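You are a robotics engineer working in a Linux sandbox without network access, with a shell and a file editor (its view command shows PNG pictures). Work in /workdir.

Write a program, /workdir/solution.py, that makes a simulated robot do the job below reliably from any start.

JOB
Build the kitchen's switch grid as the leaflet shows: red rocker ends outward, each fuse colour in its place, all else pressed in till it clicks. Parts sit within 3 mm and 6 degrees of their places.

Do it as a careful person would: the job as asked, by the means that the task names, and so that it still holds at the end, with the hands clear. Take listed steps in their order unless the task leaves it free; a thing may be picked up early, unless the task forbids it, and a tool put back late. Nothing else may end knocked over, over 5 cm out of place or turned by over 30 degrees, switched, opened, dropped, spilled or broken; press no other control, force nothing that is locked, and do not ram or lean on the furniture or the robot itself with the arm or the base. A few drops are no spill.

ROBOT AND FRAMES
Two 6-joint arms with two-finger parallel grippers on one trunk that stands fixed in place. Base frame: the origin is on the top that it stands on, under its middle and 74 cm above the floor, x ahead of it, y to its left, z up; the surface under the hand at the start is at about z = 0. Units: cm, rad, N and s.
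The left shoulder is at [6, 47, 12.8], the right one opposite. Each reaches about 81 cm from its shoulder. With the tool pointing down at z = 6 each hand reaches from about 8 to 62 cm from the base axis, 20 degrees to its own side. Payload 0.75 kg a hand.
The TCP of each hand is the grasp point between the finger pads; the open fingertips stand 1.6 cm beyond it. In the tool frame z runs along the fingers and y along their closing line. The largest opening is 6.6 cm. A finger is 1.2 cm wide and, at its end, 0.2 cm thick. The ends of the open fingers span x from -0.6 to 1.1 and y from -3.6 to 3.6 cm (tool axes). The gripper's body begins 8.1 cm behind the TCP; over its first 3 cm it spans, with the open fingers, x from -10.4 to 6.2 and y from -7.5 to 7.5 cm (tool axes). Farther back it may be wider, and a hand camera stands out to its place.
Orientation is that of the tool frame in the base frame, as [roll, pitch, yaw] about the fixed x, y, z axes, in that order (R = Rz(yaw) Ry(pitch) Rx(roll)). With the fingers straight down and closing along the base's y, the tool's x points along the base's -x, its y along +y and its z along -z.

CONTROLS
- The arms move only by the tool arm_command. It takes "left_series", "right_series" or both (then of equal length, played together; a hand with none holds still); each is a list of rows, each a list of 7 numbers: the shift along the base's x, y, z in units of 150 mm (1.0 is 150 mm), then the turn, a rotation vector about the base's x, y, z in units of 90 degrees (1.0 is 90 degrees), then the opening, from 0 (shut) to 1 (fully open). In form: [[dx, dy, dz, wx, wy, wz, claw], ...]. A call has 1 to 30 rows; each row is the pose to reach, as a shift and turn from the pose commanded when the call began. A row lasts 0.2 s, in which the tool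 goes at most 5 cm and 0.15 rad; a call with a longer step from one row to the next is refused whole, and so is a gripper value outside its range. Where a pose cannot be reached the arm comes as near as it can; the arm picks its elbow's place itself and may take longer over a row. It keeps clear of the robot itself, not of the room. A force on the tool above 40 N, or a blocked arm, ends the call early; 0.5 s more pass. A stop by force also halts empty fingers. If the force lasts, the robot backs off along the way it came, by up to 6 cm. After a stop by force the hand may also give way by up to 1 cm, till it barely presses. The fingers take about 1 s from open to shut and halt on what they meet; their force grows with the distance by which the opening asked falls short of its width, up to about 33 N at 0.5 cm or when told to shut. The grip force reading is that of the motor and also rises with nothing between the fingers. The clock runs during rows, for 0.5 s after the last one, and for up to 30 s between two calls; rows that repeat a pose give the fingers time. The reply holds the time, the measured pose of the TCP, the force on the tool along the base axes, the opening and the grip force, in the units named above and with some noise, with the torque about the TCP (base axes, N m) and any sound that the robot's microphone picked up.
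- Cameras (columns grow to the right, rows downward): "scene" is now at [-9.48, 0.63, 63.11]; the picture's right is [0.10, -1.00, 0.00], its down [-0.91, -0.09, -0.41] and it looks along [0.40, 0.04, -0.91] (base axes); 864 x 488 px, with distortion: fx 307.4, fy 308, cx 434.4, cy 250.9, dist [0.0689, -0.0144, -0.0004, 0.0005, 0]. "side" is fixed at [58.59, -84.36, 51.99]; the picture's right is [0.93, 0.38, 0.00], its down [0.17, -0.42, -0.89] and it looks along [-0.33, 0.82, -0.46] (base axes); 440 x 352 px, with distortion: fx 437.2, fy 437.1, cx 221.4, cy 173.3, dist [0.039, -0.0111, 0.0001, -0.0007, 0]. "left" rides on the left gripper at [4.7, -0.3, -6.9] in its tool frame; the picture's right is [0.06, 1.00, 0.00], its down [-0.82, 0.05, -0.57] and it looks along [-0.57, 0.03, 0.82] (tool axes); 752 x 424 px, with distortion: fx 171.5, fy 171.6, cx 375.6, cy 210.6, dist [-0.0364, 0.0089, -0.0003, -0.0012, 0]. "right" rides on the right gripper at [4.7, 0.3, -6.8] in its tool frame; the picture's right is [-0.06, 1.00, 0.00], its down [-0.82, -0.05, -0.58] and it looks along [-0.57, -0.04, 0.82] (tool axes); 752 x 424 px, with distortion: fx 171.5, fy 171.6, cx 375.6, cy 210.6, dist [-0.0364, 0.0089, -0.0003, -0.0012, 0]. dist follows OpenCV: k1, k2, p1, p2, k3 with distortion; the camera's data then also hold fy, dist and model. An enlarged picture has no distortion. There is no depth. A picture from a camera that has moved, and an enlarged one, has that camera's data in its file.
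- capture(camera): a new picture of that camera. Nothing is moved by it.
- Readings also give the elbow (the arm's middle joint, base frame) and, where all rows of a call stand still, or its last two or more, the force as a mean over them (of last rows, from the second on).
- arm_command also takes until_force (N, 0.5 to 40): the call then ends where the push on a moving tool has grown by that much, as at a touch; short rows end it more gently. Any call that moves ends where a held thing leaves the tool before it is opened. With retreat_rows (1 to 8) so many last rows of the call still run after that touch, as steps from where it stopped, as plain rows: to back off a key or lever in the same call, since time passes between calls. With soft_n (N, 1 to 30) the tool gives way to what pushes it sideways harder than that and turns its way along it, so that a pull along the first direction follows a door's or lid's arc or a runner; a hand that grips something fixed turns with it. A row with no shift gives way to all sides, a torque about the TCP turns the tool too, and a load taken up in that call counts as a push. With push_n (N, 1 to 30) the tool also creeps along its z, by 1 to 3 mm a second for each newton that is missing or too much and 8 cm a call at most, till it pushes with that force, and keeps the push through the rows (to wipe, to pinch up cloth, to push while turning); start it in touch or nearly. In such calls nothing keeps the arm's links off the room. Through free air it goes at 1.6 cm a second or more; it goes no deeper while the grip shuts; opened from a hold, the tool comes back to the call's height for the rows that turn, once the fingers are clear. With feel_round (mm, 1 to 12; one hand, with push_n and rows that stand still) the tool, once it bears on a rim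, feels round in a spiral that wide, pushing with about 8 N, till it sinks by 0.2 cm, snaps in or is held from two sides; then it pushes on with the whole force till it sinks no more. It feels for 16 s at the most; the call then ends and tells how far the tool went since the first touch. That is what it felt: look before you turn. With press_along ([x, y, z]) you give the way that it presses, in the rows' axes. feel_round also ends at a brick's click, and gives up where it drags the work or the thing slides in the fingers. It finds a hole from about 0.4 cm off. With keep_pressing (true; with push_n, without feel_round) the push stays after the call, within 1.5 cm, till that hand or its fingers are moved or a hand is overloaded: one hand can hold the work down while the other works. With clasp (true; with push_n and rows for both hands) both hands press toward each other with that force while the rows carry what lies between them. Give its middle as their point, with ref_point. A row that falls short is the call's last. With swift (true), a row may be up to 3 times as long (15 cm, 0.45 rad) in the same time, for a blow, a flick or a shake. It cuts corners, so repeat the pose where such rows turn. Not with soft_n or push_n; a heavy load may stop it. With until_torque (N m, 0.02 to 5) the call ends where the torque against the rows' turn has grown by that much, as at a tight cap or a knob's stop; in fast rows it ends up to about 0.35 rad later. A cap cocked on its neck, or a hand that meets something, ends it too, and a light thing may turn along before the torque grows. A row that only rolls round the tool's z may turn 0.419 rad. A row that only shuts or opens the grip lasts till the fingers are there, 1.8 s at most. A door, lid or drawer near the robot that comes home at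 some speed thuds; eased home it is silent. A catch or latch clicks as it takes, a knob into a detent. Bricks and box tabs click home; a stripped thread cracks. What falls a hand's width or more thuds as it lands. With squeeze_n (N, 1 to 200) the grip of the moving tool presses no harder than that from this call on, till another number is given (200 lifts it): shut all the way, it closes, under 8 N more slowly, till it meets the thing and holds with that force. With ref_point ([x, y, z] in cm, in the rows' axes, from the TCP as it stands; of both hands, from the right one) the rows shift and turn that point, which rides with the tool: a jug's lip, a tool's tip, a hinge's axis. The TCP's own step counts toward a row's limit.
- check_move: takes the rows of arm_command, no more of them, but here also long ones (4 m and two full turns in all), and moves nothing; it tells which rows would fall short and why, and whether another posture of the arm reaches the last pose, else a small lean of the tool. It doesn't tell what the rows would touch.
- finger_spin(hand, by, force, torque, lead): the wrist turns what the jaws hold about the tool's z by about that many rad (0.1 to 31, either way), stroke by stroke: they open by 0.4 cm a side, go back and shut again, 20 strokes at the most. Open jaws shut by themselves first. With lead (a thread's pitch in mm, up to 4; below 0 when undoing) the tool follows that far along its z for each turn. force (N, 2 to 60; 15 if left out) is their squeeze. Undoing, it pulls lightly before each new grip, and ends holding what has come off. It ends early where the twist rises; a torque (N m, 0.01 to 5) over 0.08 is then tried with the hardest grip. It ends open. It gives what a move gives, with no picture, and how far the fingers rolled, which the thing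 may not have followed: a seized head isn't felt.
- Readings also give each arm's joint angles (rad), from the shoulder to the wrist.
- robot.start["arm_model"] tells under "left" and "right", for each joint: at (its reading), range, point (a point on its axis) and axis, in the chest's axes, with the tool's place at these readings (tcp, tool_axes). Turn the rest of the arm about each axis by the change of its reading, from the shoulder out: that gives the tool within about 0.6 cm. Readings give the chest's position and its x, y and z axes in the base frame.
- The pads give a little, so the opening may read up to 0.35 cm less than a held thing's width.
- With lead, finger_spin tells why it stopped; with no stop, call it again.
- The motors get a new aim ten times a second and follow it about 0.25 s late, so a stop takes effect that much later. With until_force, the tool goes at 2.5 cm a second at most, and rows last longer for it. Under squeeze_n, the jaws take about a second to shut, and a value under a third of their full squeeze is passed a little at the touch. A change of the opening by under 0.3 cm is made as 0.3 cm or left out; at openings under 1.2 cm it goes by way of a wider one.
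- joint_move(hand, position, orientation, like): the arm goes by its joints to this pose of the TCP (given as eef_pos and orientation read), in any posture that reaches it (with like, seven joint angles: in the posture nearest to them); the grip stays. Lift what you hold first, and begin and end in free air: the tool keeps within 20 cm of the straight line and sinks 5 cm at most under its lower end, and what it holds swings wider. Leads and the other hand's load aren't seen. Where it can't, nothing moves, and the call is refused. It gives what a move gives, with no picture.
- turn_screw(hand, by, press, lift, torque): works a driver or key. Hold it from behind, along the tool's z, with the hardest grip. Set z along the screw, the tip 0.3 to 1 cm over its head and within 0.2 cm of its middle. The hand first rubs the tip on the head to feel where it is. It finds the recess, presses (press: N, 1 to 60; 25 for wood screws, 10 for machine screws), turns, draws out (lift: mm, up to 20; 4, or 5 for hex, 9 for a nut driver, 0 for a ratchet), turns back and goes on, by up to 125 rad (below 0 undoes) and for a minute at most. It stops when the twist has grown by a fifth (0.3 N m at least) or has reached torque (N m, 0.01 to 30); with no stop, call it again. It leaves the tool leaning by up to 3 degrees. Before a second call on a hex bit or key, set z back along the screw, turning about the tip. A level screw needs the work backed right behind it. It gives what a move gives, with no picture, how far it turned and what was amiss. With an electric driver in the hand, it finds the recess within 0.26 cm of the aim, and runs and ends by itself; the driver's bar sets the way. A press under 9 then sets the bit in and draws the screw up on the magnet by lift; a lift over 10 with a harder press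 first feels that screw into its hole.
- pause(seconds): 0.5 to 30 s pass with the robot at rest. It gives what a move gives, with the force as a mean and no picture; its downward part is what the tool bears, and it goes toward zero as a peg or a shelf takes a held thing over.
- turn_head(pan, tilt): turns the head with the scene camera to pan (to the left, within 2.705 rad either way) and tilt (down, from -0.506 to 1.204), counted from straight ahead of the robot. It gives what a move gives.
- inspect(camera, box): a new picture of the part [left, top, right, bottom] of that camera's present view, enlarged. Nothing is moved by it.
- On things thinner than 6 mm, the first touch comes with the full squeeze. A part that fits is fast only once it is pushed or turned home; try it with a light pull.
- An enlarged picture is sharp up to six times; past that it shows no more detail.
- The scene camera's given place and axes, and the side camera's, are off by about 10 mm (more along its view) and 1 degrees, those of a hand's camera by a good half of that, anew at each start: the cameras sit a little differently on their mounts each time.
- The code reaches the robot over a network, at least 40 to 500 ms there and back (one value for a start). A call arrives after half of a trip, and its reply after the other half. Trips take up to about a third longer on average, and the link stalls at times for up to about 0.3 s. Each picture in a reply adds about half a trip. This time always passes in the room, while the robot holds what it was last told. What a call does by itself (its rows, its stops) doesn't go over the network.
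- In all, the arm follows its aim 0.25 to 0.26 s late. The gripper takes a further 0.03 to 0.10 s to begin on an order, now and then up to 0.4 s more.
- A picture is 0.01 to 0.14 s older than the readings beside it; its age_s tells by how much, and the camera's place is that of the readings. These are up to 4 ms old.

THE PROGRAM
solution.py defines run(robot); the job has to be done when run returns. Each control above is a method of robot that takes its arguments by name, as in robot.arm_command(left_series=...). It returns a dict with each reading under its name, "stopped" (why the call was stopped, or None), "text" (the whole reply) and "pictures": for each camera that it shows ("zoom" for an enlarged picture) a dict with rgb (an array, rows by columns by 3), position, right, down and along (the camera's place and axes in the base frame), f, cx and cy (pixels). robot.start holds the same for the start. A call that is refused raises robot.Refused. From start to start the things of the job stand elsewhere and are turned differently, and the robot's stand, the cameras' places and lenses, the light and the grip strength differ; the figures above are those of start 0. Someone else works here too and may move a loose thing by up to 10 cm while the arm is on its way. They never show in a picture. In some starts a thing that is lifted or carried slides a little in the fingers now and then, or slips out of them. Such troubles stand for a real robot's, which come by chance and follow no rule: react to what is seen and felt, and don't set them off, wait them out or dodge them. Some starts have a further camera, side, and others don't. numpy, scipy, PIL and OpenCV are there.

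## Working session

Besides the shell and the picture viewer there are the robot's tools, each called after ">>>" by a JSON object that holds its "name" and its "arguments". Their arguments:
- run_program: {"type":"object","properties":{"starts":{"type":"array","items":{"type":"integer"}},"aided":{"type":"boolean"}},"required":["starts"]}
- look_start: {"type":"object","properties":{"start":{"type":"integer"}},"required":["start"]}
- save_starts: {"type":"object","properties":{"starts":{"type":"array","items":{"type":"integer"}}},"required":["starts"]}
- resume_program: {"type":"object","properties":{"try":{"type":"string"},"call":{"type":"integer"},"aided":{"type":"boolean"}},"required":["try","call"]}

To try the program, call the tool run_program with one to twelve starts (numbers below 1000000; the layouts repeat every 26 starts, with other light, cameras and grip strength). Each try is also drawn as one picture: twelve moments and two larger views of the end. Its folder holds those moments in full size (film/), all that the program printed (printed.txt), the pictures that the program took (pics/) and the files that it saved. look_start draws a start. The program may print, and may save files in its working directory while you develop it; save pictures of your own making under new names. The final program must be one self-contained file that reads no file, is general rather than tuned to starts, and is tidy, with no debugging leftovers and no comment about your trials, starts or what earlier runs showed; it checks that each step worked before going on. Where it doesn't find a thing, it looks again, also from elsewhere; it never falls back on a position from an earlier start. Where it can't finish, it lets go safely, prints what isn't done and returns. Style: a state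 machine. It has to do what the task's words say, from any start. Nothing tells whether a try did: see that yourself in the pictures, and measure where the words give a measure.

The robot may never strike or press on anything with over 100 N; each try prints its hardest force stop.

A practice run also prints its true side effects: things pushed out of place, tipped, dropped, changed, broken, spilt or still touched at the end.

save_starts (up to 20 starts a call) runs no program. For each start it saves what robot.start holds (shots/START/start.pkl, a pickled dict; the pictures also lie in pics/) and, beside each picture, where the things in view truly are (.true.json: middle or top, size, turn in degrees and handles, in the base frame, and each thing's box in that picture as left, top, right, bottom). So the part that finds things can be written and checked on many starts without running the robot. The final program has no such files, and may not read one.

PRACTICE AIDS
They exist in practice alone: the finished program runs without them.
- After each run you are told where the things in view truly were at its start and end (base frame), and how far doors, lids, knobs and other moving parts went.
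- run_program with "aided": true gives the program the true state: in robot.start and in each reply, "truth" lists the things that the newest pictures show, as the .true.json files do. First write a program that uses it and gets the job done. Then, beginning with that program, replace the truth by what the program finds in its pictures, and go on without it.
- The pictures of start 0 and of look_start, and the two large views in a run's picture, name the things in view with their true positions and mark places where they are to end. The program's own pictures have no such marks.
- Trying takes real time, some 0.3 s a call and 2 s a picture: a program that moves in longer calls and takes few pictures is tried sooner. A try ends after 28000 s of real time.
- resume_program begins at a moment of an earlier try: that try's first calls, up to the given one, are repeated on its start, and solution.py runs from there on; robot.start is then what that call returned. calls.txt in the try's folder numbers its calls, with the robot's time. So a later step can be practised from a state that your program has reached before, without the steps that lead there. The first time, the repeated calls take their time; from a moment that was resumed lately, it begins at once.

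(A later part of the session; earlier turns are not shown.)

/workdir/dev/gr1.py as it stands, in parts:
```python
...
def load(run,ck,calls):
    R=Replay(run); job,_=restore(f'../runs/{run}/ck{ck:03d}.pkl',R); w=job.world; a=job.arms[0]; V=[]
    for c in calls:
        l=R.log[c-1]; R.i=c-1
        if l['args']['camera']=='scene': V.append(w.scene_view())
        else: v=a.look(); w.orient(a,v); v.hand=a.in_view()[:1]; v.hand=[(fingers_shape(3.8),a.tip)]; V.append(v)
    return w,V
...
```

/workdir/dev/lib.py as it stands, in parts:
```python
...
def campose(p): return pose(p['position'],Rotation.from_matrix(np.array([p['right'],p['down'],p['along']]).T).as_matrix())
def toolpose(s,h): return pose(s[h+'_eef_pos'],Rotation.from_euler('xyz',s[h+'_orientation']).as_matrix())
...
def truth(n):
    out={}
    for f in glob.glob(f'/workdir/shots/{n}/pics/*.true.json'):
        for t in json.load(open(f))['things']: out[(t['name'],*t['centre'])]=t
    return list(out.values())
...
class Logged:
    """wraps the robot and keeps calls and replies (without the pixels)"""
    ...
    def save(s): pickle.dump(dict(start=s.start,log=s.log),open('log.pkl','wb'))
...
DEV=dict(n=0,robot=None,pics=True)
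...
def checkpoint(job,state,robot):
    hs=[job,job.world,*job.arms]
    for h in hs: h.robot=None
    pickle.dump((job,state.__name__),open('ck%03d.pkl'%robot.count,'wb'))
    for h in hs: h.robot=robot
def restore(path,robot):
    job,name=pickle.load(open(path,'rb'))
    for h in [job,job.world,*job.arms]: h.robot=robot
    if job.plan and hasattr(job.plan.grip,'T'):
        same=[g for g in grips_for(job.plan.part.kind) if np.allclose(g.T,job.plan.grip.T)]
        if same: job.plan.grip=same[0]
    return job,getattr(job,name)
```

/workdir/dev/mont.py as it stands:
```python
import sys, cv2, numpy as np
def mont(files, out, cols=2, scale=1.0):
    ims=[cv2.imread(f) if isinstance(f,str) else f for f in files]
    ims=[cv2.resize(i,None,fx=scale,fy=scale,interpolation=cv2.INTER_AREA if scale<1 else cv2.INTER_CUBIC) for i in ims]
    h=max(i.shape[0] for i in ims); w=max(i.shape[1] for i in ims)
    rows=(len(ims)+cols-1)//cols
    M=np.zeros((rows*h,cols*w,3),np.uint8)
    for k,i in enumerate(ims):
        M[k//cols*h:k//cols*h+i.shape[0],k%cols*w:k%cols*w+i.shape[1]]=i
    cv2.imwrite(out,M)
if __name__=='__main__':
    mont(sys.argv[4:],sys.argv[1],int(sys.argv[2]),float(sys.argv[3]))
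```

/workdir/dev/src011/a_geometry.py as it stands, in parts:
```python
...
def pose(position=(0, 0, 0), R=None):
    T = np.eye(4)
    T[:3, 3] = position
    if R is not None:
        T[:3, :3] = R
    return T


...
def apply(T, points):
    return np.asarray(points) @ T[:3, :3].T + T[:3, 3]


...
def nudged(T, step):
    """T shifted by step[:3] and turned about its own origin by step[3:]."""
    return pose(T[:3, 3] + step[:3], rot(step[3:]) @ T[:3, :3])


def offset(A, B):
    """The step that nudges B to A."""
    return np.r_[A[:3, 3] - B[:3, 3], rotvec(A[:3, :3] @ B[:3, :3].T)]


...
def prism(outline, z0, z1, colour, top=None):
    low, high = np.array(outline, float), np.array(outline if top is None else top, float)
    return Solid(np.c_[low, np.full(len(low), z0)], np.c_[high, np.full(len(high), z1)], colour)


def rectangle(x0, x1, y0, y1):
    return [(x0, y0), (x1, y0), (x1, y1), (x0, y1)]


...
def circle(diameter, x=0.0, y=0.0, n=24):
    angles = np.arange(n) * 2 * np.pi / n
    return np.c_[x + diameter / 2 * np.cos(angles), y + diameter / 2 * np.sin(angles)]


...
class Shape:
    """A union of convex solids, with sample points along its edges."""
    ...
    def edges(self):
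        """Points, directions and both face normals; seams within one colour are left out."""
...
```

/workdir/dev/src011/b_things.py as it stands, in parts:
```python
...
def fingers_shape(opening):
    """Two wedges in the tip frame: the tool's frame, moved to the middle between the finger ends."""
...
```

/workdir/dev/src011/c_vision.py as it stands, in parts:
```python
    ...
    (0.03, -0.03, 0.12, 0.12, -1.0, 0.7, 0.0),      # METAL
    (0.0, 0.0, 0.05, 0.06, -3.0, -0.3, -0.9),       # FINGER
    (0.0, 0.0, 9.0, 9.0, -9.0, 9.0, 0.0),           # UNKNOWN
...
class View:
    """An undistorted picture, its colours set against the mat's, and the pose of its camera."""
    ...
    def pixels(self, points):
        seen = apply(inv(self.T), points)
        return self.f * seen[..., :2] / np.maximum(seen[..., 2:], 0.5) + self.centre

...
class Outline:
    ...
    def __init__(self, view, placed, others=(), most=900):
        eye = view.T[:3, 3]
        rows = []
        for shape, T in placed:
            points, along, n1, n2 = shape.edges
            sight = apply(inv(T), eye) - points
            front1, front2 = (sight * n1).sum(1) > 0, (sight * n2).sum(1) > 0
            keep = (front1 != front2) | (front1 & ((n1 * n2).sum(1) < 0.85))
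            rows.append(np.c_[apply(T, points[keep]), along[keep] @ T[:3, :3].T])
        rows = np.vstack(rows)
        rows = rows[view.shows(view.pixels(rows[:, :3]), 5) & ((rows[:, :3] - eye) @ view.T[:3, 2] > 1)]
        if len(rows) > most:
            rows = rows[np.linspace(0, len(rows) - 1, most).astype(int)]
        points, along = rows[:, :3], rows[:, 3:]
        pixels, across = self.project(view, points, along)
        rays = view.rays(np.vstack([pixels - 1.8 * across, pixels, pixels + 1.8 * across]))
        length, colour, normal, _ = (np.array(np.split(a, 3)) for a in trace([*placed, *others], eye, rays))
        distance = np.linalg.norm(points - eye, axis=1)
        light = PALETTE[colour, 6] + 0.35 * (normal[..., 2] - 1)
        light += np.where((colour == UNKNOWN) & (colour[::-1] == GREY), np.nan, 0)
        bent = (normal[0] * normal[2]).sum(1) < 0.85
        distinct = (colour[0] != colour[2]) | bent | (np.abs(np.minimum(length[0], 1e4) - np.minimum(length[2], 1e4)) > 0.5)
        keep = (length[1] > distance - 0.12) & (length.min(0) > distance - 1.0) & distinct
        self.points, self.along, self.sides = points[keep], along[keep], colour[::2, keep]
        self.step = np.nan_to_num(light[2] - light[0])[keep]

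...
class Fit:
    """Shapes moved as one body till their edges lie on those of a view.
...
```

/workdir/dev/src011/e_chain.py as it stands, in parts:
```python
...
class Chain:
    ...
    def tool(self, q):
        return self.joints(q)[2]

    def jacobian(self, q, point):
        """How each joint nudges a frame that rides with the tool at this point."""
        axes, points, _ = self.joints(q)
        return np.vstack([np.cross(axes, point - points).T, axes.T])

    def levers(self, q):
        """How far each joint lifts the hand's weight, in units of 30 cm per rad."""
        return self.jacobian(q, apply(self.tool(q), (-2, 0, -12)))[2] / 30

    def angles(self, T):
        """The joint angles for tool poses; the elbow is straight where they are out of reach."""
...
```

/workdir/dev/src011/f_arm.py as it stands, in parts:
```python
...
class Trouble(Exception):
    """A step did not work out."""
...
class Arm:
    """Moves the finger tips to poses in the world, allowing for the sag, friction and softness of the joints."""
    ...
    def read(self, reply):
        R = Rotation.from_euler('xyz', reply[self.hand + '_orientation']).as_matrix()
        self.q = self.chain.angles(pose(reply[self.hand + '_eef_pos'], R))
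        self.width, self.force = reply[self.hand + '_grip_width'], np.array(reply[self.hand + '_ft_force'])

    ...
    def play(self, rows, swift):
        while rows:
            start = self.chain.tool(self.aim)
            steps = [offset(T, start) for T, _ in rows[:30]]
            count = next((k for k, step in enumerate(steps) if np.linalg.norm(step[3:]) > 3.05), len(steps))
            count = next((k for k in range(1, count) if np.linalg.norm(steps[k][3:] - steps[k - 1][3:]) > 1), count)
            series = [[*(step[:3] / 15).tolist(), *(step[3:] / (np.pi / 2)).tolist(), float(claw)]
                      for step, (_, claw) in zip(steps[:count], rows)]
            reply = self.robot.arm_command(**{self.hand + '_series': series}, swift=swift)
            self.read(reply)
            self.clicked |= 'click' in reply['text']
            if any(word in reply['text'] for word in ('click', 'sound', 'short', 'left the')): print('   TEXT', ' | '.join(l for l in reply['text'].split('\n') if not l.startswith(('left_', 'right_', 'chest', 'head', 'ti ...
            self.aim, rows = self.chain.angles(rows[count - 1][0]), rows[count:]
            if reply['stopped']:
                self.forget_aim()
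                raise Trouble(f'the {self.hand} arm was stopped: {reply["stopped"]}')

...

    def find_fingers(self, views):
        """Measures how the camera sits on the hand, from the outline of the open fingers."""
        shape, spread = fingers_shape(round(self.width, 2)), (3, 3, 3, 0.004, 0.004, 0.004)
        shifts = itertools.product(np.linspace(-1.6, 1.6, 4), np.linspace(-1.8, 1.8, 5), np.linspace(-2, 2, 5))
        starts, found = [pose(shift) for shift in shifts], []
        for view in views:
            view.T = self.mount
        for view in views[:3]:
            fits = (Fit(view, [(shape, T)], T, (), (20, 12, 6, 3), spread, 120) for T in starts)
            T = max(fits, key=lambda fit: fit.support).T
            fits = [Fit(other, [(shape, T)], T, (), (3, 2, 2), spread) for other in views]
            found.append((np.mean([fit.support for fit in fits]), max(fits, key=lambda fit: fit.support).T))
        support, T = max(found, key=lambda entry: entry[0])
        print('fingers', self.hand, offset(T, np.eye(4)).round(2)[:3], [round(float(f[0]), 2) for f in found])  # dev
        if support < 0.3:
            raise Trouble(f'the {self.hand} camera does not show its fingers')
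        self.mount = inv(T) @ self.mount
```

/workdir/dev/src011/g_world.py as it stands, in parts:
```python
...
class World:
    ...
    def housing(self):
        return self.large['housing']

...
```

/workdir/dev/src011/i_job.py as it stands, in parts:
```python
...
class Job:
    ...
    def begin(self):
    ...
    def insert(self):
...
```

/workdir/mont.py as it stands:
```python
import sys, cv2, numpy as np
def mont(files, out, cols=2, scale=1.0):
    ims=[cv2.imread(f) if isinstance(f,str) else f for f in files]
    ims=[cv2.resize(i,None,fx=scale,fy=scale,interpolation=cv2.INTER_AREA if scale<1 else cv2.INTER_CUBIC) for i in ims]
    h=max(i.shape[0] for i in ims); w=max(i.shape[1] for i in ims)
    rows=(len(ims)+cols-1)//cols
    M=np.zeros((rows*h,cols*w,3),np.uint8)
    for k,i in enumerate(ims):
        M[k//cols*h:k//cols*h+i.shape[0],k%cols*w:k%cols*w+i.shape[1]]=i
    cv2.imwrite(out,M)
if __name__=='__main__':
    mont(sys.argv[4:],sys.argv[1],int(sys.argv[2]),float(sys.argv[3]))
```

```bash
cd /workdir; cat > dev/mv4.py <<'E'
import sys; sys.path.insert(0,'/workdir/dev')
from lib import *
np.set_printoptions(linewidth=200,formatter={'float':lambda x:'%4.0f'%x})
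R=pickle.load(open(f'dev/mv_{sys.argv[1]}.pkl','rb')); D=pickle.load(open(f'runs/{sys.argv[1]}/log.pkl','rb')); L=D['log']
class Rb: start=D['start']
arm=Arm(Rb,'left'); ch=arm.chain
R=[r for r in R if r['hand']=='left']
# rebuild the true command up to one constant, taken from the last estimate
def step(l): 
    row=np.array(l['args']['left_series'][-1]); return np.r_[row[:3]*15,row[3:6]*np.pi/2]
ref=[r for r in R if r['call']<=int(sys.argv[4])][-1]
C={ref['call']:ch.tool(ref['aim2'])}
T=C[ref['call']]
for i in range(ref['call'],len(L)):
    if 'left_series' in L[i]['args']: T=nudged(T,step(L[i]))
    C[i+1]=T
T=C[ref['call']]
for i in range(ref['call']-1,-1,-1):
    if 'left_series' in L[i]['args']: T=nudged(T,-step(L[i]))
    C[i]=T
for r in R:
    if r['free'] and int(sys.argv[2])<r['call']<int(sys.argv[3]):
        l=L[r['call']-1]; c=C[r['call']]; T=ch.tool(r['q'])
        print('%3d'%r['call'],'S' if l['args']['swift'] else ' ','mv',np.clip((r['q']-r['q0'])*1e3,-99,99),'lag',(ch.angles(c)-r['q']-r['sag'])*1e3,'est-ref',offset(ch.tool(r['aim2']),c)*(10,10,10,1e3,1e3,1e3),'at',T[:3,3],'q',r['q']*57.3)
E
python dev/mv4.py 011_start9 20 140 58
```

```text
 24 S mv [ -99   99   36  -12  -99  -99] lag [   6   25  -40    1   16    2] est-ref [  -6    3   -5    3    4   -1] at [  26   27   16] q [ -45  -91  106   -0   76  -28]
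 26 S mv [ -99   99  -99   99   99   99] lag [   1   11  -15    4    3    8] est-ref [  -4    2   -3    3   -0   -2] at [  24   19   17] q [ -64  -72   85   12   94   38]
 28 S mv [ -99  -99   99   99  -99  -99] lag [   1   -2    3    4    2   -5] est-ref [  -3    0   -1   -4    1   -5] at [  24   22   17] q [ -70  -82   98   24   84 -115]
 30 S mv [  90   97  -99  -99  -84   99] lag [   3   18  -10    3   -7    6] est-ref [  -2    1    1   -3    5    1] at [  21   14   17] q [ -65  -77   88   -0   79  -31]
 32 S mv [  99  -22   99  -57  -99   99] lag [   7   12    9    4   -5    6] est-ref [  -1   -0    4   -9   -2    2] at [  30   26    7] q [ -40  -78  111   -3   56    3]
 34   mv [   0   20   18    1  -32   -4] lag [  10   14    5    1   -1    2] est-ref [  -1   -1    3   -8   -2    0] at [  30   26    6] q [ -40  -77  112   -3   55    3]
 35   mv [   4   40   26   -3  -64    0] lag [   8   14    7    3   -5    6] est-ref [  -1   -1    3   -7   -1    1] at [  30   26    4] q [ -40  -75  113   -3   51    3]
 37 S mv [ -99   99  -99   -2   99  -54] lag [  -4   21  -30    6   28  -12] est-ref [  -1   -0    2   -9   -1   -1] at [  31    7    5] q [ -56  -50   73   -3   66   -0]
 39   mv [  -1   16  -18    0   17   -9] lag [  -8   23  -38    6   21   -9] est-ref [  -2    1    1   -8   -0   -1] at [  31    7    4] q [ -56  -49   72   -3   67   -1]
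 40   mv [  -2    3  -12    3    7   -4] lag [  -6   20  -32    2   16   -4] est-ref [  -2    2   -1   -4    2    2] at [  31    7    5] q [ -57  -49   72   -3   68   -1]
 41   mv [  -0    4  -16   -1    5    2] lag [  -5   14  -23    1   12    2] est-ref [  -2    2   -2   -2    3    2] at [  32    6    5] q [ -57  -49   71   -3   68   -1]
 54   mv [  -1  -26  -65    1   99    0] lag [   1  -14   -3    3   -6   -0] est-ref [  -1    1   -2    1    5    1] at [  32    6    7] q [ -57  -50   67   -3   73   -1]
 56   mv [   0    2   23    3  -38   -1] lag [   2   12   10    1   -3    3] est-ref [  -1    1   -1    2    5    1] at [  32    6    6] q [ -57  -49   68   -3   71   -1]
 57   mv [   0    2    4   -4   -3    2] lag [   1   10   10    3    0    2] est-ref [  -1   -0   -0   -2    5    2] at [  32    6    6] q [ -57  -49   69   -3   71   -1]
 58   mv [  -0   -1    5    7    2   -1] lag [   1    9    8    1    0    1] est-ref [   0    0    0    0    0    0] at [  32    6    6] q [ -57  -49   69   -3   71   -1]
 67   mv [   0  -27  -30   -1   67    0] lag [  -0  -11  -15    1    3   -0] est-ref [  -0    1   -2    4    3    0] at [  31    7    7] q [ -57  -50   69   -3   73   -1]
 69 S mv [  99  -99   99   -6  -99   99] lag [  -4   28  -12    1    2    5] est-ref [  -0    4    5   -5  -11    8] at [  40   28    7] q [ -28  -67   94   -4   62   60]
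 71   mv [ -17   41    1    8  -17   -8] lag [  -3   20   -8    0   -9    1] est-ref [  -2    3    3   -1   -4    5] at [  40   28    5] q [ -28  -64   94   -3   61   60]
 72   mv [   6   35   16   -2  -65    2] lag [   6   16    5   -2   -8    9] est-ref [  -2    2    3   -1   -3    5] at [  40   27    4] q [ -28  -62   95   -3   57   60]
 73   mv [   1   -1    3    2   -6    2] lag [   6   -4    5   -3   -4    6] est-ref [  -1    1    2   -0   -1    4] at [  41   28    4] q [ -28  -62   95   -3   57   60]
 74   mv [   2    1    2   -6    2    1] lag [   4  -10    6    1   -5    3] est-ref [  -2    1    0   -1    4    6] at [  40   28    4] q [ -28  -62   95   -3   57   60]
 76 S mv [ -99   99  -99    4   99  -99] lag [   1    5   12    4  -19   -8] est-ref [  -3   -1    2    1    3   -6] at [  20    1   11] q [ -72  -52   64   -3   78   15]
 78   mv [  99   99  -99   -1   69   99] lag [  -1   14  -12   -0   -1    7] est-ref [  -1    1    2    1    3    0] at [  32    2   10] q [ -59  -43   51   -3   82   26]
 80   mv [ -20    4   40    5  -47   -4] lag [   1   13    2    4   -3    1] est-ref [  -2    0    2    1    3    0] at [  31    1    8] q [ -60  -43   53   -3   79   26]
 81   mv [   6   -0   -4   -1    5    3] lag [   7   10  -12    1   -3    5] est-ref [  -2    1    1    2    3   -0] at [  31    1    9] q [ -60  -43   53   -3   79   26]
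 92   mv [   3   -5  -72    1   86   -1] lag [  -1  -22   -1    1   -4    3] est-ref [  -2   -0   -4    9    8   -0] at [  32    1    9] q [ -60  -43   50   -3   82   26]
 94   mv [  21  -58   99   -1  -56   19] lag [  -3  -21   17    3  -10   -1] est-ref [   0    1   -3    9    7   -1] at [  32    3    9] q [ -58  -46   57   -3   79   27]
 95   mv [ -12   -4    9    2   -7  -10] lag [  -5  -16    8    2   -3   -6] est-ref [  -0    0   -5    9    7   -1] at [  31    3    9] q [ -59  -46   57   -3   78   27]
104   mv [   0  -20  -50    1   70   -1] lag [  -1  -16  -10    1    1    0] est-ref [  -0    1   -4    8    7   -1] at [  31    3   11] q [ -59  -47   56   -3   81   27]
107 S mv [  99  -99   99  -99  -99  -99] lag [   2   22   -3   -1   -1    7] est-ref [  -1    1    3   -1  -15   10] at [  38   44    8] q [   2  -74  103  -13   69  -91]
109 S mv [ -99  -53   99   99  -99  -99] lag [  -5   14   -5    7   -0   -9] est-ref [  -2    0    4   -4  -15    3] at [  38   43    7] q [  -7  -77  109    1   60 -105]
111   mv [  34   -1   21  -43  -48   57] lag [   7    8   -3   -4    3   10] est-ref [  -2    0    3   -2  -14    3] at [  38   44    6] q [  -5  -77  110   -2   57 -102]
112   mv [   2   39   26   -5  -63    5] lag [   6   25   -1   -0   -3    6] est-ref [  -2    0    3   -2  -12    3] at [  38   44    4] q [  -5  -74  111   -2   53 -102]
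115 S mv [   0   -9    9    1  -13   -0] lag [  -1   19   -7    6    7   -2] est-ref [  -2    0    4   -3  -14    3] at [  38   44    7] q [  -5  -77  109   -3   58 -102]
117   mv [   7   22    3    1  -27    1] lag [   4   21   -3    2    5   -6] est-ref [  -2    0    3   -2  -13    3] at [  38   44    6] q [  -4  -76  109   -3   57 -102]
118   mv [   1   37   30    0  -65   -1] lag [  -0   22   -3    2    3   -6] est-ref [  -2    0    3   -2  -12    2] at [  38   44    4] q [  -4  -74  111   -3   53 -102]
121 S mv [   1   -1   -5   -1    1    1] lag [  -3   11   -4    6    5   -5] est-ref [  -1   -0    4   -3  -14    2] at [  38   44    7] q [  -4  -77  108   -3   58 -101]
123   mv [   3    2   12    4  -23    3] lag [  -4   13    3    6    2   -3] est-ref [  -1   -0    4   -3  -14    2] at [  38   44    6] q [  -4  -76  109   -3   57 -101]
124   mv [  -1   47   39    5  -77   -1] lag [  -5   17   -7   -1   11   -6] est-ref [  -1    0    3   -2  -13    1] at [  38   44    4] q [  -4  -74  111   -2   53 -101]
125   mv [   1    3   -4   -7    8    1] lag [  -4   -5  -18    2    8   -5] est-ref [  -2   -0    1   -3   -5    3] at [  38   44    4] q [  -4  -74  111   -3   53 -101]
126   mv [  -0  -11   -1    1   -3   -0] lag [  -5   -2  -11    7    9   -5] est-ref [  -2   -0    0   -3   -4    3] at [  38   44    4] q [  -4  -74  111   -3   53 -101]
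129 S mv [ -99   99  -99  -11   99   99] lag [   5    9   10    3   -4    6] est-ref [  -4   -4    4   -9   -1   -7] at [  34    1   13] q [ -57  -41   40   -3   89   29]
131   mv [  15  -12   99  -11  -81   14] lag [   8  -13   14    0  -11    2] est-ref [  -3   -3    2   -4    2   -6] at [  35    2   11] q [ -56  -41   45   -4   85   30]
132   mv [   1   -1   -3   -1   -1   -7] lag [  -5  -14    1    3  -11   -1] est-ref [  -2   -1    1   -1    4   -1] at [  35    2   11] q [ -56  -41   45   -4   85   29]
133   mv [  -3   -0   -3   -1   -2    1] lag [  -6  -15    7    5  -11    7] est-ref [  -1   -1    1    0    4    1] at [  35    2   11] q [ -56  -41   45   -4   85   29]
135   mv [  -3    1   -7    4   12   -2] lag [  -4   12  -12    0    1   -4] est-ref [  -2    1   -1    5    7    0] at [  35    2   11] q [ -56  -41   45   -4   85   30]
136   mv [  -0    7  -23   -1   14   -0] lag [  -1    8   -1   -2  -10   -5] est-ref [  -1    0    1    4    5   -1] at [  35    2   12] q [ -56  -41   43   -4   86   30]
137   mv [  -0   -0   16   -3  -17   -3] lag [  -1    0    5    1   -1   -3] est-ref [  -1   -0   -1    2    4   -0] at [  35    2   11] q [ -56  -41   44   -4   85   29]
```

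```bash
cd /workdir; cat > dev/mv5.py <<'E'
import sys; sys.path.insert(0,'/workdir/dev')
from lib import *
from scipy.optimize import least_squares
np.set_printoptions(linewidth=200,precision=1)
seqs=[]
for run in ('011_start9','011_start0','011_start11','011_start1'):
    D=pickle.load(open(f'runs/{run}/log.pkl','rb')); L=D['log']
    class Rb: start=D['start']
    for h in ('left','right'):
        ch=Arm(Rb,h).chain; T=toolpose(D['start'],h); rows=[]
        for i,l in enumerate(L):
            if h+'_series' in l['args']:
                if l['reply']['stopped']: break
                row=np.array(l['args'][h+'_series'][-1]); T=nudged(T,np.r_[row[:3]*15,row[3:6]*np.pi/2]); r=l['reply']
                q=ch.angles(toolpose(r,h)); J=ch.jacobian(q,ch.tool(q)[:3,3])
                tau=-J.T@np.r_[r[h+'_ft_force'],100*np.array(r[h+'_moment'])]
                rows.append((T,q,tau,ch.levers(q),l['args']['swift'],i+1))
        if len(rows)>8: seqs.append((run,h,ch,rows))
def lags(ch,rows,e):
    C=np.array([pose(r[0][:3,3]+e[:3],r[0][:3,:3]@rot(e[3:])) for r in rows]); return ch.angles(C)-np.array([r[1] for r in rows])
def res(x):
    out=[]
    for k,(run,h,ch,rows) in enumerate(seqs):
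        tau=np.array([r[2] for r in rows]); lev=np.array([r[3] for r in rows])
        out.append(lags(ch,rows,x[18+6*k:24+6*k])-x[:6]-x[6:12]*lev-x[12:18]*tau/Arm.STIFFNESS)
    return out
x0=np.r_[Arm.SAG,Arm.SAG_BY_LEVER,np.ones(6),np.zeros(6*len(seqs))]
s=least_squares(lambda x:np.r_[np.vstack(res(x)).ravel()*1e3,(x[:12]-x0[:12])*100],x0,loss='soft_l1',f_scale=2); x=s.x
print('sag',x[:6]*1e3,'lev',x[6:12]*1e3,'K',Arm.STIFFNESS/x[12:18])
for (run,h,ch,rows),r in zip(seqs,res(x)):
    sw=np.array([q[4] for q in rows]); print(run,h,len(r),'mad calm',np.median(abs(r[~sw]),0)*1480,'swift',np.median(abs(r[sw]),0)*1480, 'mean',r.mean(0)*1e3)
    for q,e in zip(rows,r):
        if abs(e).max()>0.012: print('    ',q[5],'S' if q[4] else ' ',e*1e3,q[2]/Arm.STIFFNESS*1e3)
pickle.dump((x,seqs),open('dev/mv5.pkl','wb'))
E
OMP_NUM_THREADS=1 python dev/mv5.py | cut -c1-170 | head -70
```

```text
sag [-0.5  5.5  8.5 -0.7  0.5  0. ] lev [-0.  13.5 20.  10.   0.6  1.9] K [ 15137.   23421.7  23337.   16044.2 110378.6   2081.5]
011_start9 left 173 mad calm [ 3.4 10.3  6.5  2.2  5.1  3.6] swift [ 4.  12.3  3.9  4.4  7.1  7.7] mean [-0.1 -1.  -0.8  0.1  0.8  0.1]
     24 S [  6.5  18.2 -28.6  -2.3  17.7   7. ] [ -0.3  -2.2  -8.8  -2.7 -18.7  -9.9]
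     28 S [ -5.1 -12.9   1.8   3.7   0.5  -3.4] [ 7.4 -0.2  7.1 -2.2 19.1 -6.1]
     30 S [ 2.6 14.6  0.4 -0.9 -5.2  3.8] [ -0.7  -2.7  -9.1  -0.3 -20.9   4.4]
     37 S [ -5.4  14.4 -30.7   2.5  30.2 -11.9] [2.3 5.2 3.9 1.3 2.4 1.3]
     39   [-10.7  19.6 -27.2   2.3  24.7  -7.5] [  5.1   0.6 -10.6   1.5 -34.5  -2.2]
     40   [ -6.6  17.2 -22.4  -0.7  19.4  -0.7] [ -0.    0.8  -8.5  -0.9 -27.5  -6. ]
     41   [ -4.1  12.4 -12.1  -2.4  15.5  -0.8] [ -3.1  -1.7  -9.9  -0.8 -28.4   7.8]
     43   [  1.7 -13.   -1.4  -2.3  -3.2   1.9] [-11.   17.6  19.   -3.3  28.7  -4.2]
     44   [ -1.1 -17.5   3.   -6.3  -8.2   3.5] [-3.7 20.5 17.9 -0.8 19.5  1.4]
     45   [ -0.8 -18.8   4.7  -2.8  -7.    1.9] [-0.6 10.9 12.7 -0.3 19.4 -6. ]
     69 S [ -4.6  19.3 -11.4   3.    6.5   1.2] [-2.9  3.8  2.3 -1.  -1.3  0.2]
     71   [-3.6 14.5 -3.3  3.1 -4.   0.3] [ -2.9  -0.3  -3.6  -2.3 -10.7  -6.4]
     74   [  0.3 -15.7   1.    2.6  -1.4  -0.8] [ 3.8  0.3  8.8  3.  24.4 -0.1]
     75   [  0.6 -14.6   0.1   4.    2.4  -3.8] [ 2.9  0.6  7.2  1.6 16.6  5.1]
     76 S [  1.7   8.5  21.1   3.1 -12.9  -6.6] [ -4.5  -4.2 -12.1  -4.6 -31.9  -5.8]
     78   [-9.  19.7 -2.1 -3.3  5.7  2.2] [ 14.7  -6.4 -12.3   6.2 -32.8   6.5]
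     81   [ 4.1 13.8 -7.  -0.2  3.4  2.5] [  4.3  -4.5  -6.6   1.6 -16.2   2.6]
     85   [-1.1 12.9 -9.1  4.2  7.9  1.8] [  2.4  32.   12.8   5.5 -21.2  -1.2]
     92   [ -3.1 -15.1   1.1  -0.6   1.2  -0.6] [ 2.9 -7.8 -3.3  1.7  4.4  4.2]
     93   [ -1.5 -13.6   8.9   0.5  -4.8  -1.5] [-1.2 -9.1 -4.8 -0.3  1.6  6.4]
     94   [ -3.9 -21.3   7.4   1.5  -6.7  -5.1] [-0.3  0.6 11.5  1.7 39.2  4.8]
     95   [ -4.6 -16.4  -1.9   1.5   0.7  -4.5] [-4.6  0.8 11.7 -2.4 38.9 -7.3]
     97   [ 0.2  4.1 13.3 -2.8 -4.4 -2.2] [-1.4  5.3  3.3  1.   0.3  1.5]
     103   [ -1.7 -13.8  -0.3   1.2  -0.1  -2.4] [-1.   4.   5.6 -1.8 10.5 -2.9]
     120   [  1.3  -7.5 -12.5   2.4   6.7   0.7] [-3.8 -4.7 -2.7 -3.1  4.6  4. ]
     125   [ -3.4 -14.6  -5.5  -0.8   3.6  -4.4] [ 1.1 -5.9 -4.8  0.7 -0.7  4.3]
     126   [ -1.  -13.8  -5.2   5.2   4.   -2.9] [-6.1 -2.9  3.4 -3.4 13.3  0.3]
     127   [ -2.9 -15.1  -2.1   4.8   0.6  -5. ] [-2.9 -0.2  0.8 -0.6  2.2  1.2]
     128 S [ 3.1 20.3  2.6 -1.6 -0.   8.9] [ -0.2  -5.2 -12.2  -1.3 -34.5   4.1]
     131   [  6.9 -17.8   2.1  -0.6  -6.7  -3.8] [ 0.1  7.1 14.   0.7 40.4  8.8]
     135   [-3.9 20.5 -2.7  0.2  8.2 -2.6] [ -3.6  -8.6 -12.9  -3.6 -33.1  -8.9]
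     147   [  2.8 -16.1  13.5  -0.5  -2.3   3.3] [-5.6 -6.7 -6.  -2.6 -9.6 -2.3]
     148   [  1.6 -17.9   5.4  -0.   -0.5   2.9] [-3.2 -1.8  4.1 -1.9 20.1 -4. ]
     149   [ -0.4 -26.1   8.8   2.8  -3.1  -0. ] [ -4.9   1.   12.3  -1.8  45.1 -11.6]
     150   [ -1.2 -19.8  -0.3   0.4   1.8  -2.4] [ 8.8  2.  10.4  4.5 37.  -6. ]
     155   [  1.2   1.4 -14.1   2.7  10.   -1.4] [ 3.3 48.9 27.6  4.1 -0.7  2.8]
     158   [-0.3 14.3  5.5 -0.7  7.8  1.4] [ 14.   82.   38.8   7.9 -24.3  -4.5]
     160   [  1.4  -6.3 -14.7   1.3   3.7  -1.9] [-4.7 -5.4 -3.3 -1.9 -0.2  8.5]
     168   [ -3.1 -12.3  -2.8  -2.2  -2.6   2.2] [ 1.  -1.  -1.1 -1.3 -0.  -1. ]
     169 S [  2.6 -17.3   2.5   2.4  -4.5   6.7] [ 8.3 -0.3  7.2 -5.3 11.9 -5.4]
     171   [12.  -2.2  0.6  1.3 -5.4 12.8] [ 3.1  3.4  4.5 -3.5  1.6 -1.9]
     174   [ -1.4 -12.5  -0.9  -8.3   8.4   9.1] [-3.  -7.2 -7.8  7.2 -0.6  8.1]
     181   [ 2.7 -9.7 -5.9 -5.2  1.7 12.1] [ 2.2 -5.9 -2.8 -0.7  4.8 -9.2]
     191   [-0.6 12.6 -4.4 -6.   0.1 10.2] [-0.8 -0.1 -3.3 -0.8 -9.7 -5.2]
     202   [ -3.2  -4.8   2.4   3.3 -13.1  -1.9] [ -0.9  34.2  17.5  -0.  -10.2  -2.6]
     203   [ -4.8  -0.3 -13.1   1.7   0.7  -0.4] [ 1.  52.3 30.3  2.3  0.9 -6.3]
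     204   [  0.1   9.6 -14.9  -0.    8.4  -0.2] [ -4.9  48.5  22.4  -1.5 -18.3  -4.4]
     206   [  0.6 -12.3  -5.   -3.    4.4   0.9] [ 0.7 78.1 53.9  3.7 33.7 -4.3]
     210   [  1.7 -17.6  -9.1   0.4   9.6   8. ] [  1.1  -9.6  -4.9  -1.4   2.6 -12.3]
     211   [  5.  -20.7  -6.7   4.1   4.7   4.3] [-6.7 -4.9 -1.8 -4.6  4.3 -4.6]
     212   [  1.1 -26.3   3.6   2.3   0.9  -2.4] [ -1.3  -0.9   9.4  -1.8  34.4 -10.9]
     213   [  8.4 -21.4   7.    1.   -3.5   0.6] [-5.  -4.6  1.4 -2.2 13.8  1.2]
     214   [ -1.9 -20.5  -3.5   0.8   1.3  -0.4] [-4.5 -0.2 10.5 -1.6 36.8  4.7]
     221   [ -1.5  -7.5 -14.2   1.2  -2.1   0.1] [ 3.9 98.9 56.6  5.4 -0.2 -3.5]
     222   [  3.5  -9.4 -12.4   0.2   6.2  -3.5] [-3.2 -1.4  6.8 -0.6 26.9  3.2]
     223   [  1.  -13.5  -7.5  -0.7   4.6   3.1] [ 4.2 -8.5 -5.1  1.7  0.6 -4.6]
     225 S [ -0.1  -4.8 -12.7  -6.5  16.6  -6.1] [-1.1 -0.4  4.3  0.3 12.2  8.7]
011_start9 right 47 mad calm [ 2.9  7.4 11.4  2.9 10.8  3.8] swift [10.7  5.6 10.3  3.8 12.9 11.6] mean [-0.3  1.4  0.5 -0.8 -0.6  0.1]
     2 S [-12.6  -1.5  15.3  -0.1 -20.2 -10.5] [-1.7 -0.4  5.9 -3.3 16.2 -6.7]
     23 S [ 10.8   3.8   0.7   3.5 -16.5  15.4] [-2.4 -2.8 -3.7 -3.7  2.  -8.7]
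     226 S [-11.9   5.5   8.7   7.6  -8.7 -15. ] [ 4.5  4.2  0.4  1.  -6.4 -5.2]
     228   [ -1.1   2.2  21.2  -2.7 -17.    0.3] [ 4.2  3.7  1.1  2.2 -3.8  6.8]
     229   [ -1.7   3.   17.2  -1.  -16.8  -6.2] [2.9 4.4 4.  0.5 4.9 5.9]
     231 S [-10.9  -1.8  15.5   2.6 -11.4  -7.5] [-4.   4.8  5.5 -3.2 11.9  8.4]
     236   [  0.4 -14.   -0.1  -4.5  -8.4  -3.9] [ 7.7 33.2 23.6  2.9 24.2 -5.8]
     239   [ 2.7 13.  -0.6 -1.9  9.5  2.4] [ -7.1   1.1  -7.7  -3.7 -32.    6.9]
     245   [-4.9  2.5 10.3 -6.4 14.1 -3.5] [ -9.1  93.6  54.1 -18.1  23.    6.9]
     248   [ -4.   -1.6 -27.5   1.5  11.4   4. ] [-0.1 -6.4 -2.8  0.2  2.3  3.1]
```

```bash
cd /workdir; cat > dev/b1.py <<'E'
import sys; sys.path.insert(0,'/workdir/dev')
from lib import *
ims=[]
for n in (0,3,5,8,9,12,15,20,22):
    s=pickle.load(open(f'shots/{n}/start.pkl','rb'))
    if 'side' in s['pictures']: ims.append(cv2.resize(s['pictures']['side']['rgb'][40:260,140:440,::-1],None,fx=1.6,fy=1.6,interpolation=cv2.INTER_CUBIC)); print(n,s['pictures']['side']['position'])
mont(ims[:6],'v/a.png',3,1)
E
python dev/b1.py
```

```text
0 [ 58.59 -84.36  51.99]
3 [ 8.7  97.53 47.32]
5 [-30.51 -62.77  51.45]
8 [-43.89 -56.92  59.57]
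9 [-31.71 -61.64  58.33]
12 [ 11.94 101.36  45.54]
15 [  1.49 107.59  41.6 ]
20 [-35.29 -65.6   57.79]
22 [ 71.25 -68.4   54.84]
```

View /workdir/v/a.png

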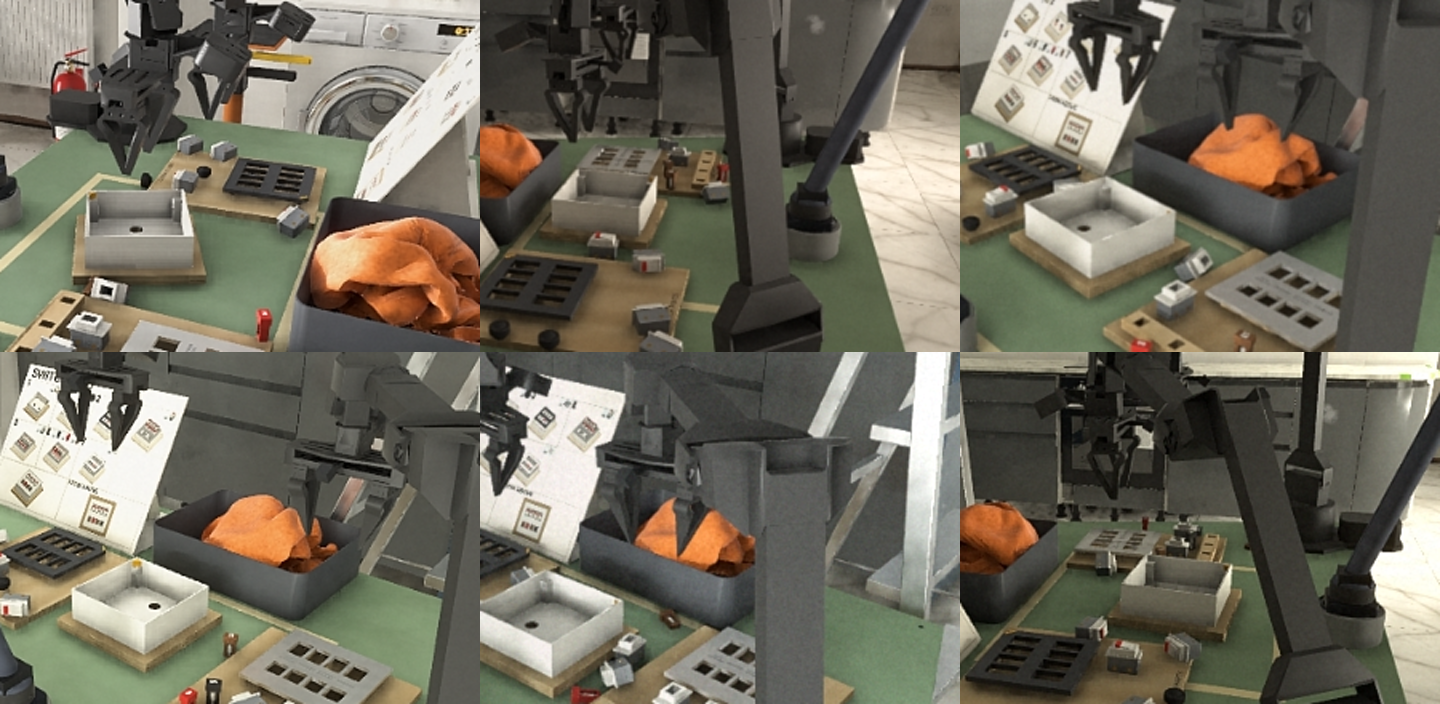

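```bash
cd /workdir; cat > dev/b2.py <<'E'
import sys; sys.path.insert(0,'/workdir/dev')
from lib import *
cv2.setNumThreads(1); DEV['pics']=False
import io,contextlib
ims=[]
for run in ('011_start9','011_start0'):
    job,_=restore(f'runs/{run}/ck031.pkl',None); w=job.world
    L=pickle.load(open(f'runs/{run}/log.pkl','rb')); 
    p=[dict(l['reply']['pictures']['zoom']) for l in L['log'][:8] if l['name']=='inspect']
    print([x['f'] for x in p]); p=p[0]; p['rgb']=cv2.imdecode(p['rgb'],1)
    v=View(p,w.camera,w.cast)
    b=w.large['fuse board'].T; o=(w.large['fuse board'].T[:3,3]+w.large['switch board'].T[:3,3])/2
    print(o)
    X0,X1,Y0,Y1,H=map(float,sys.argv[1:6])
    box=Shape([prism(rectangle(o[0]+X0,o[0]+X1,o[1]+Y0,o[1]+Y1),0,H,UNKNOWN)],0.5)
    def dr(im,px):
        for u in px: cv2.circle(im,tuple(u.astype(int).tolist()),1,(255,0,255),-1)
        return im
    ims.append(dr(v.rgb[:,:,::-1].copy(),v.pixels(box.edges[0]))[:300,150:650])
    s=L['start']['pictures']['side']; T=campose(s); 
    sh=np.array([t for t in truth(int(run.split('start')[1])) if 'housing' in t['name']][0]['centre'])-w.housing.middle; print(sh)
    P=apply(inv(T),box.edges[0]+sh*(1,1,0)); px=s['f']*P[:,:2]/P[:,2:]+(s['cx'],s['cy'])
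    ims.append(dr(cv2.resize(s['rgb'][:,:,::-1],None,fx=2,fy=2),px*2)[150:550,380:880])
mont(ims,'v/a.png',2,1)
E
python dev/b2.py 17 37 -19 7 9
```

```text
[646.8, 1253.7, 1253.7, 1253.7, 408.6]
[34.274  3.663 -0.   ]
[ 0.695 -0.216  0.05 ]
[643.4, 1252.2, 1252.2, 1251.4, 408.5]
[33.583 -1.938 -0.   ]
[0.802 1.139 0.05 ]
```

View /workdir/v/a.png

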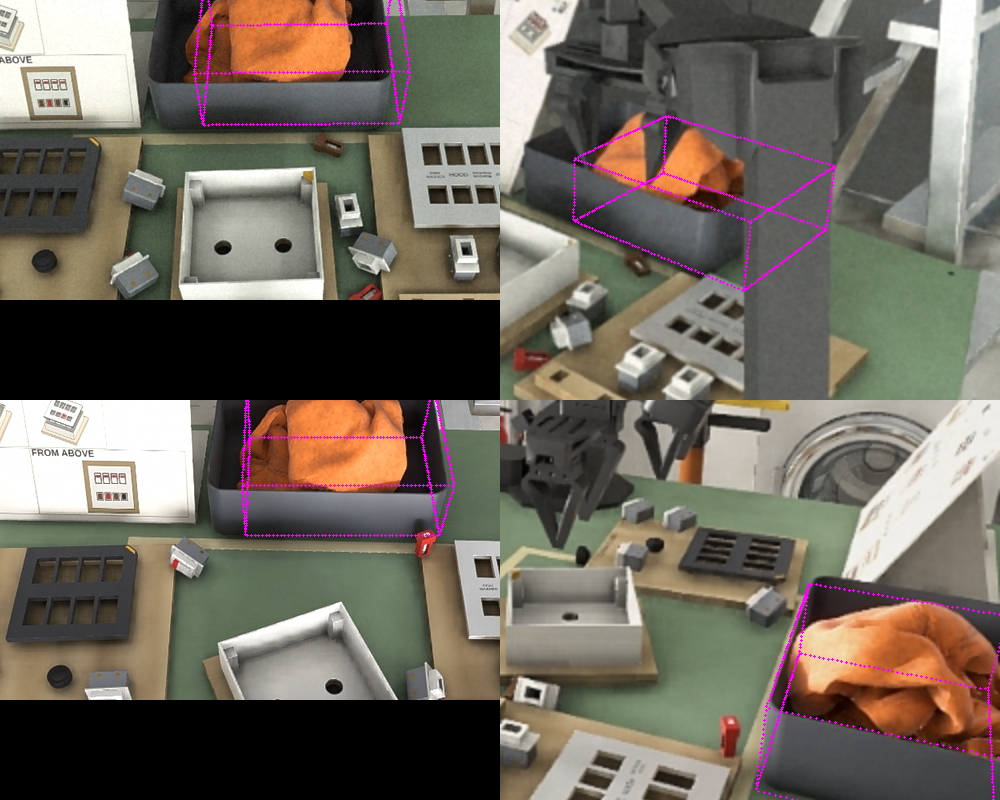

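```bash
cd /workdir
python - <<'E'
import re
p='src/f_arm.py'; s=open(p).read()
a=s.index('    def find_fingers')
s=s[:a]+'''    def find_fingers(self, views):
        """Measures how the camera sits on the hand, from the outline of the open fingers near their ends."""
        shape, spread = Shape(fingers_shape(round(self.width, 2)).solids, 0.06), (3, 3, 3, 0.01, 0.01, 0.012)
        shape.edges = [column[shape.edges[0][:, 2] > -3.6] for column in shape.edges]
        shifts = itertools.product(np.linspace(-1.6, 1.6, 4), np.linspace(-1.8, 1.8, 5), np.linspace(-2, 2, 5))
        starts, found = [pose(shift) for shift in shifts], []
        for view in views:
            view.T = self.mount
        for view in views:
            T = max((Fit(view, [(shape, T)], T, (), (20, 12, 6, 3), spread, 200) for T in starts), key=lambda fit: fit.support).T
            found.append([Fit(other, [(shape, T)], T, (), (3, 2, 2), spread) for other in views])
            if np.mean([fit.support for fit in found[-1]]) > 0.55:
                break
        fits = max(found, key=lambda fits: sum(fit.support for fit in fits))
        step = np.median([offset(fit.T, np.eye(4)) for fit in fits], axis=0)
        print('fingers', self.hand, step.round(3), [round(float(np.mean([f.support for f in fs])), 2) for fs in found], np.ptp([f.T[:3, 3] for f in fits], axis=0).round(2))  # dev
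        if np.mean([fit.support for fit in fits]) < 0.35:
            raise Trouble(f'the {self.hand} camera does not show its fingers')
        self.mount = inv(nudged(np.eye(4), step)) @ self.mount
'''
s=s.replace("self.clicked |= 'click' in reply['text']","self.clicked |= any(sound in str(reply.get('heard')) for sound in ('snap', 'click'))")
s=s.replace("any(word in reply['text'] for word in ('click', 'sound', 'short', 'left the'))","any(word in reply['text'] for word in ('heard', 'short', 'stopped'))").replace("('left_', 'right_', 'chest'","('left', 'right', 'chest'")
open(p,'w').write(s)
p='src/c_vision.py'; s=open(p).read()
s=s.replace("(0.0, 0.0, 0.05, 0.06, -3.0, -0.3, -0.9),       # FINGER","(0.0, -0.02, 0.07, 0.1, -3.0, -0.3, -0.9),      # FINGER")
s=s.replace("& (length.min(0) > distance - 1.0) & distinct","& (length.min(0) > distance - 1.0) & distinct & (colour[::2] != FINGER).any(0)")
open(p,'w').write(s)
E
cat > dev/f1.py <<'E'
import sys; sys.path.insert(0,'/workdir/dev')
from lib import *
cv2.setNumThreads(1)
for run in sys.argv[1:]:
  d=pickle.load(open(f'/workdir/runs/{run}/log.pkl','rb'))
  for hand in ('right','left'):
    class R: start=d['start']
    arm=Arm(R,hand); vs=[]
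    for l in d['log']:
        if l['name']=='inspect' and l['args']['camera']==hand and len(vs)<4:
            p=dict(l['reply']['pictures']['zoom']); p['rgb']=cv2.imdecode(p['rgb'],1); vs.append(View(p,arm.mount,arm.cast))
    t=time.time(); print(run,end=' ')
    try: arm.find_fingers(vs)
    except Trouble as e: print(e)
E
OMP_NUM_THREADS=1 python dev/f1.py 011_start11 011_start0 011_start1 011_start9; grep -h fingers runs/011_start{11,0,1,9}/printed.txt
```

```text
011_start11 fingers right [ 0.901  0.166 -0.626 -0.009 -0.001 -0.   ] [0.71] [0.01 0.01 0.01]
011_start11 fingers left [ 0.242  0.348  0.454  0.002 -0.004  0.003] [0.66] [0.01 0.01 0.01]
011_start0 fingers right [ 0.088 -0.09  -0.909  0.001  0.001 -0.002] [0.75] [0.   0.01 0.01]
011_start0 fingers left [ 0.146 -0.043 -0.116 -0.001 -0.004  0.006] [0.7] [0.01 0.   0.01]
011_start1 fingers right [ 0.933  0.391 -0.38  -0.008  0.006  0.001] [0.69] [0.01 0.01 0.01]
011_start1 fingers left [-0.767  0.501  0.977  0.002  0.001 -0.004] [0.69] [0.   0.   0.01]
011_start9 fingers right [ 0.765 -0.299 -0.749 -0.001  0.005 -0.004] [0.75] [0.   0.01 0.01]
011_start9 fingers left [ 0.795 -0.762 -1.577  0.011  0.007  0.001] [0.67] [0.   0.   0.01]
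fingers right [ 0.94  0.13 -0.79] [0.34, 0.29, 0.28]
fingers left [0.25 0.35 0.47] [0.28, 0.26, 0.23]
TROUBLE the left camera does not show its fingers
fingers right [ 0.09 -0.08 -0.9 ] [0.65, 0.65, 0.65]
fingers left [ 0.15 -0.05 -0.1 ] [0.47, 0.47, 0.47]
fingers right [ 0.87  0.32 -0.17] [0.35, 0.36, 0.32]
fingers left [-0.77  0.51  0.99] [0.34, 0.34, 0.35]
fingers right [ 0.76 -0.29 -0.75] [0.58, 0.57, 0.59]
fingers left [ 0.79 -0.77 -1.58] [0.64, 0.64, 0.64]
```

```bash
cd /workdir; cp solution.py dev/exp1.py; cat > solution.py <<'E'
import sys; sys.path.insert(0,'/workdir/dev')
from lib import *
def run(robot):
    robot=DEV['robot']=Logged(robot); cv2.setNumThreads(1)
    try:
        job=Job(robot); state=job.begin(); checkpoint(job,state,robot)
    finally: robot.save(); print(' \n'*900)
E
```

```text
(no output)
```

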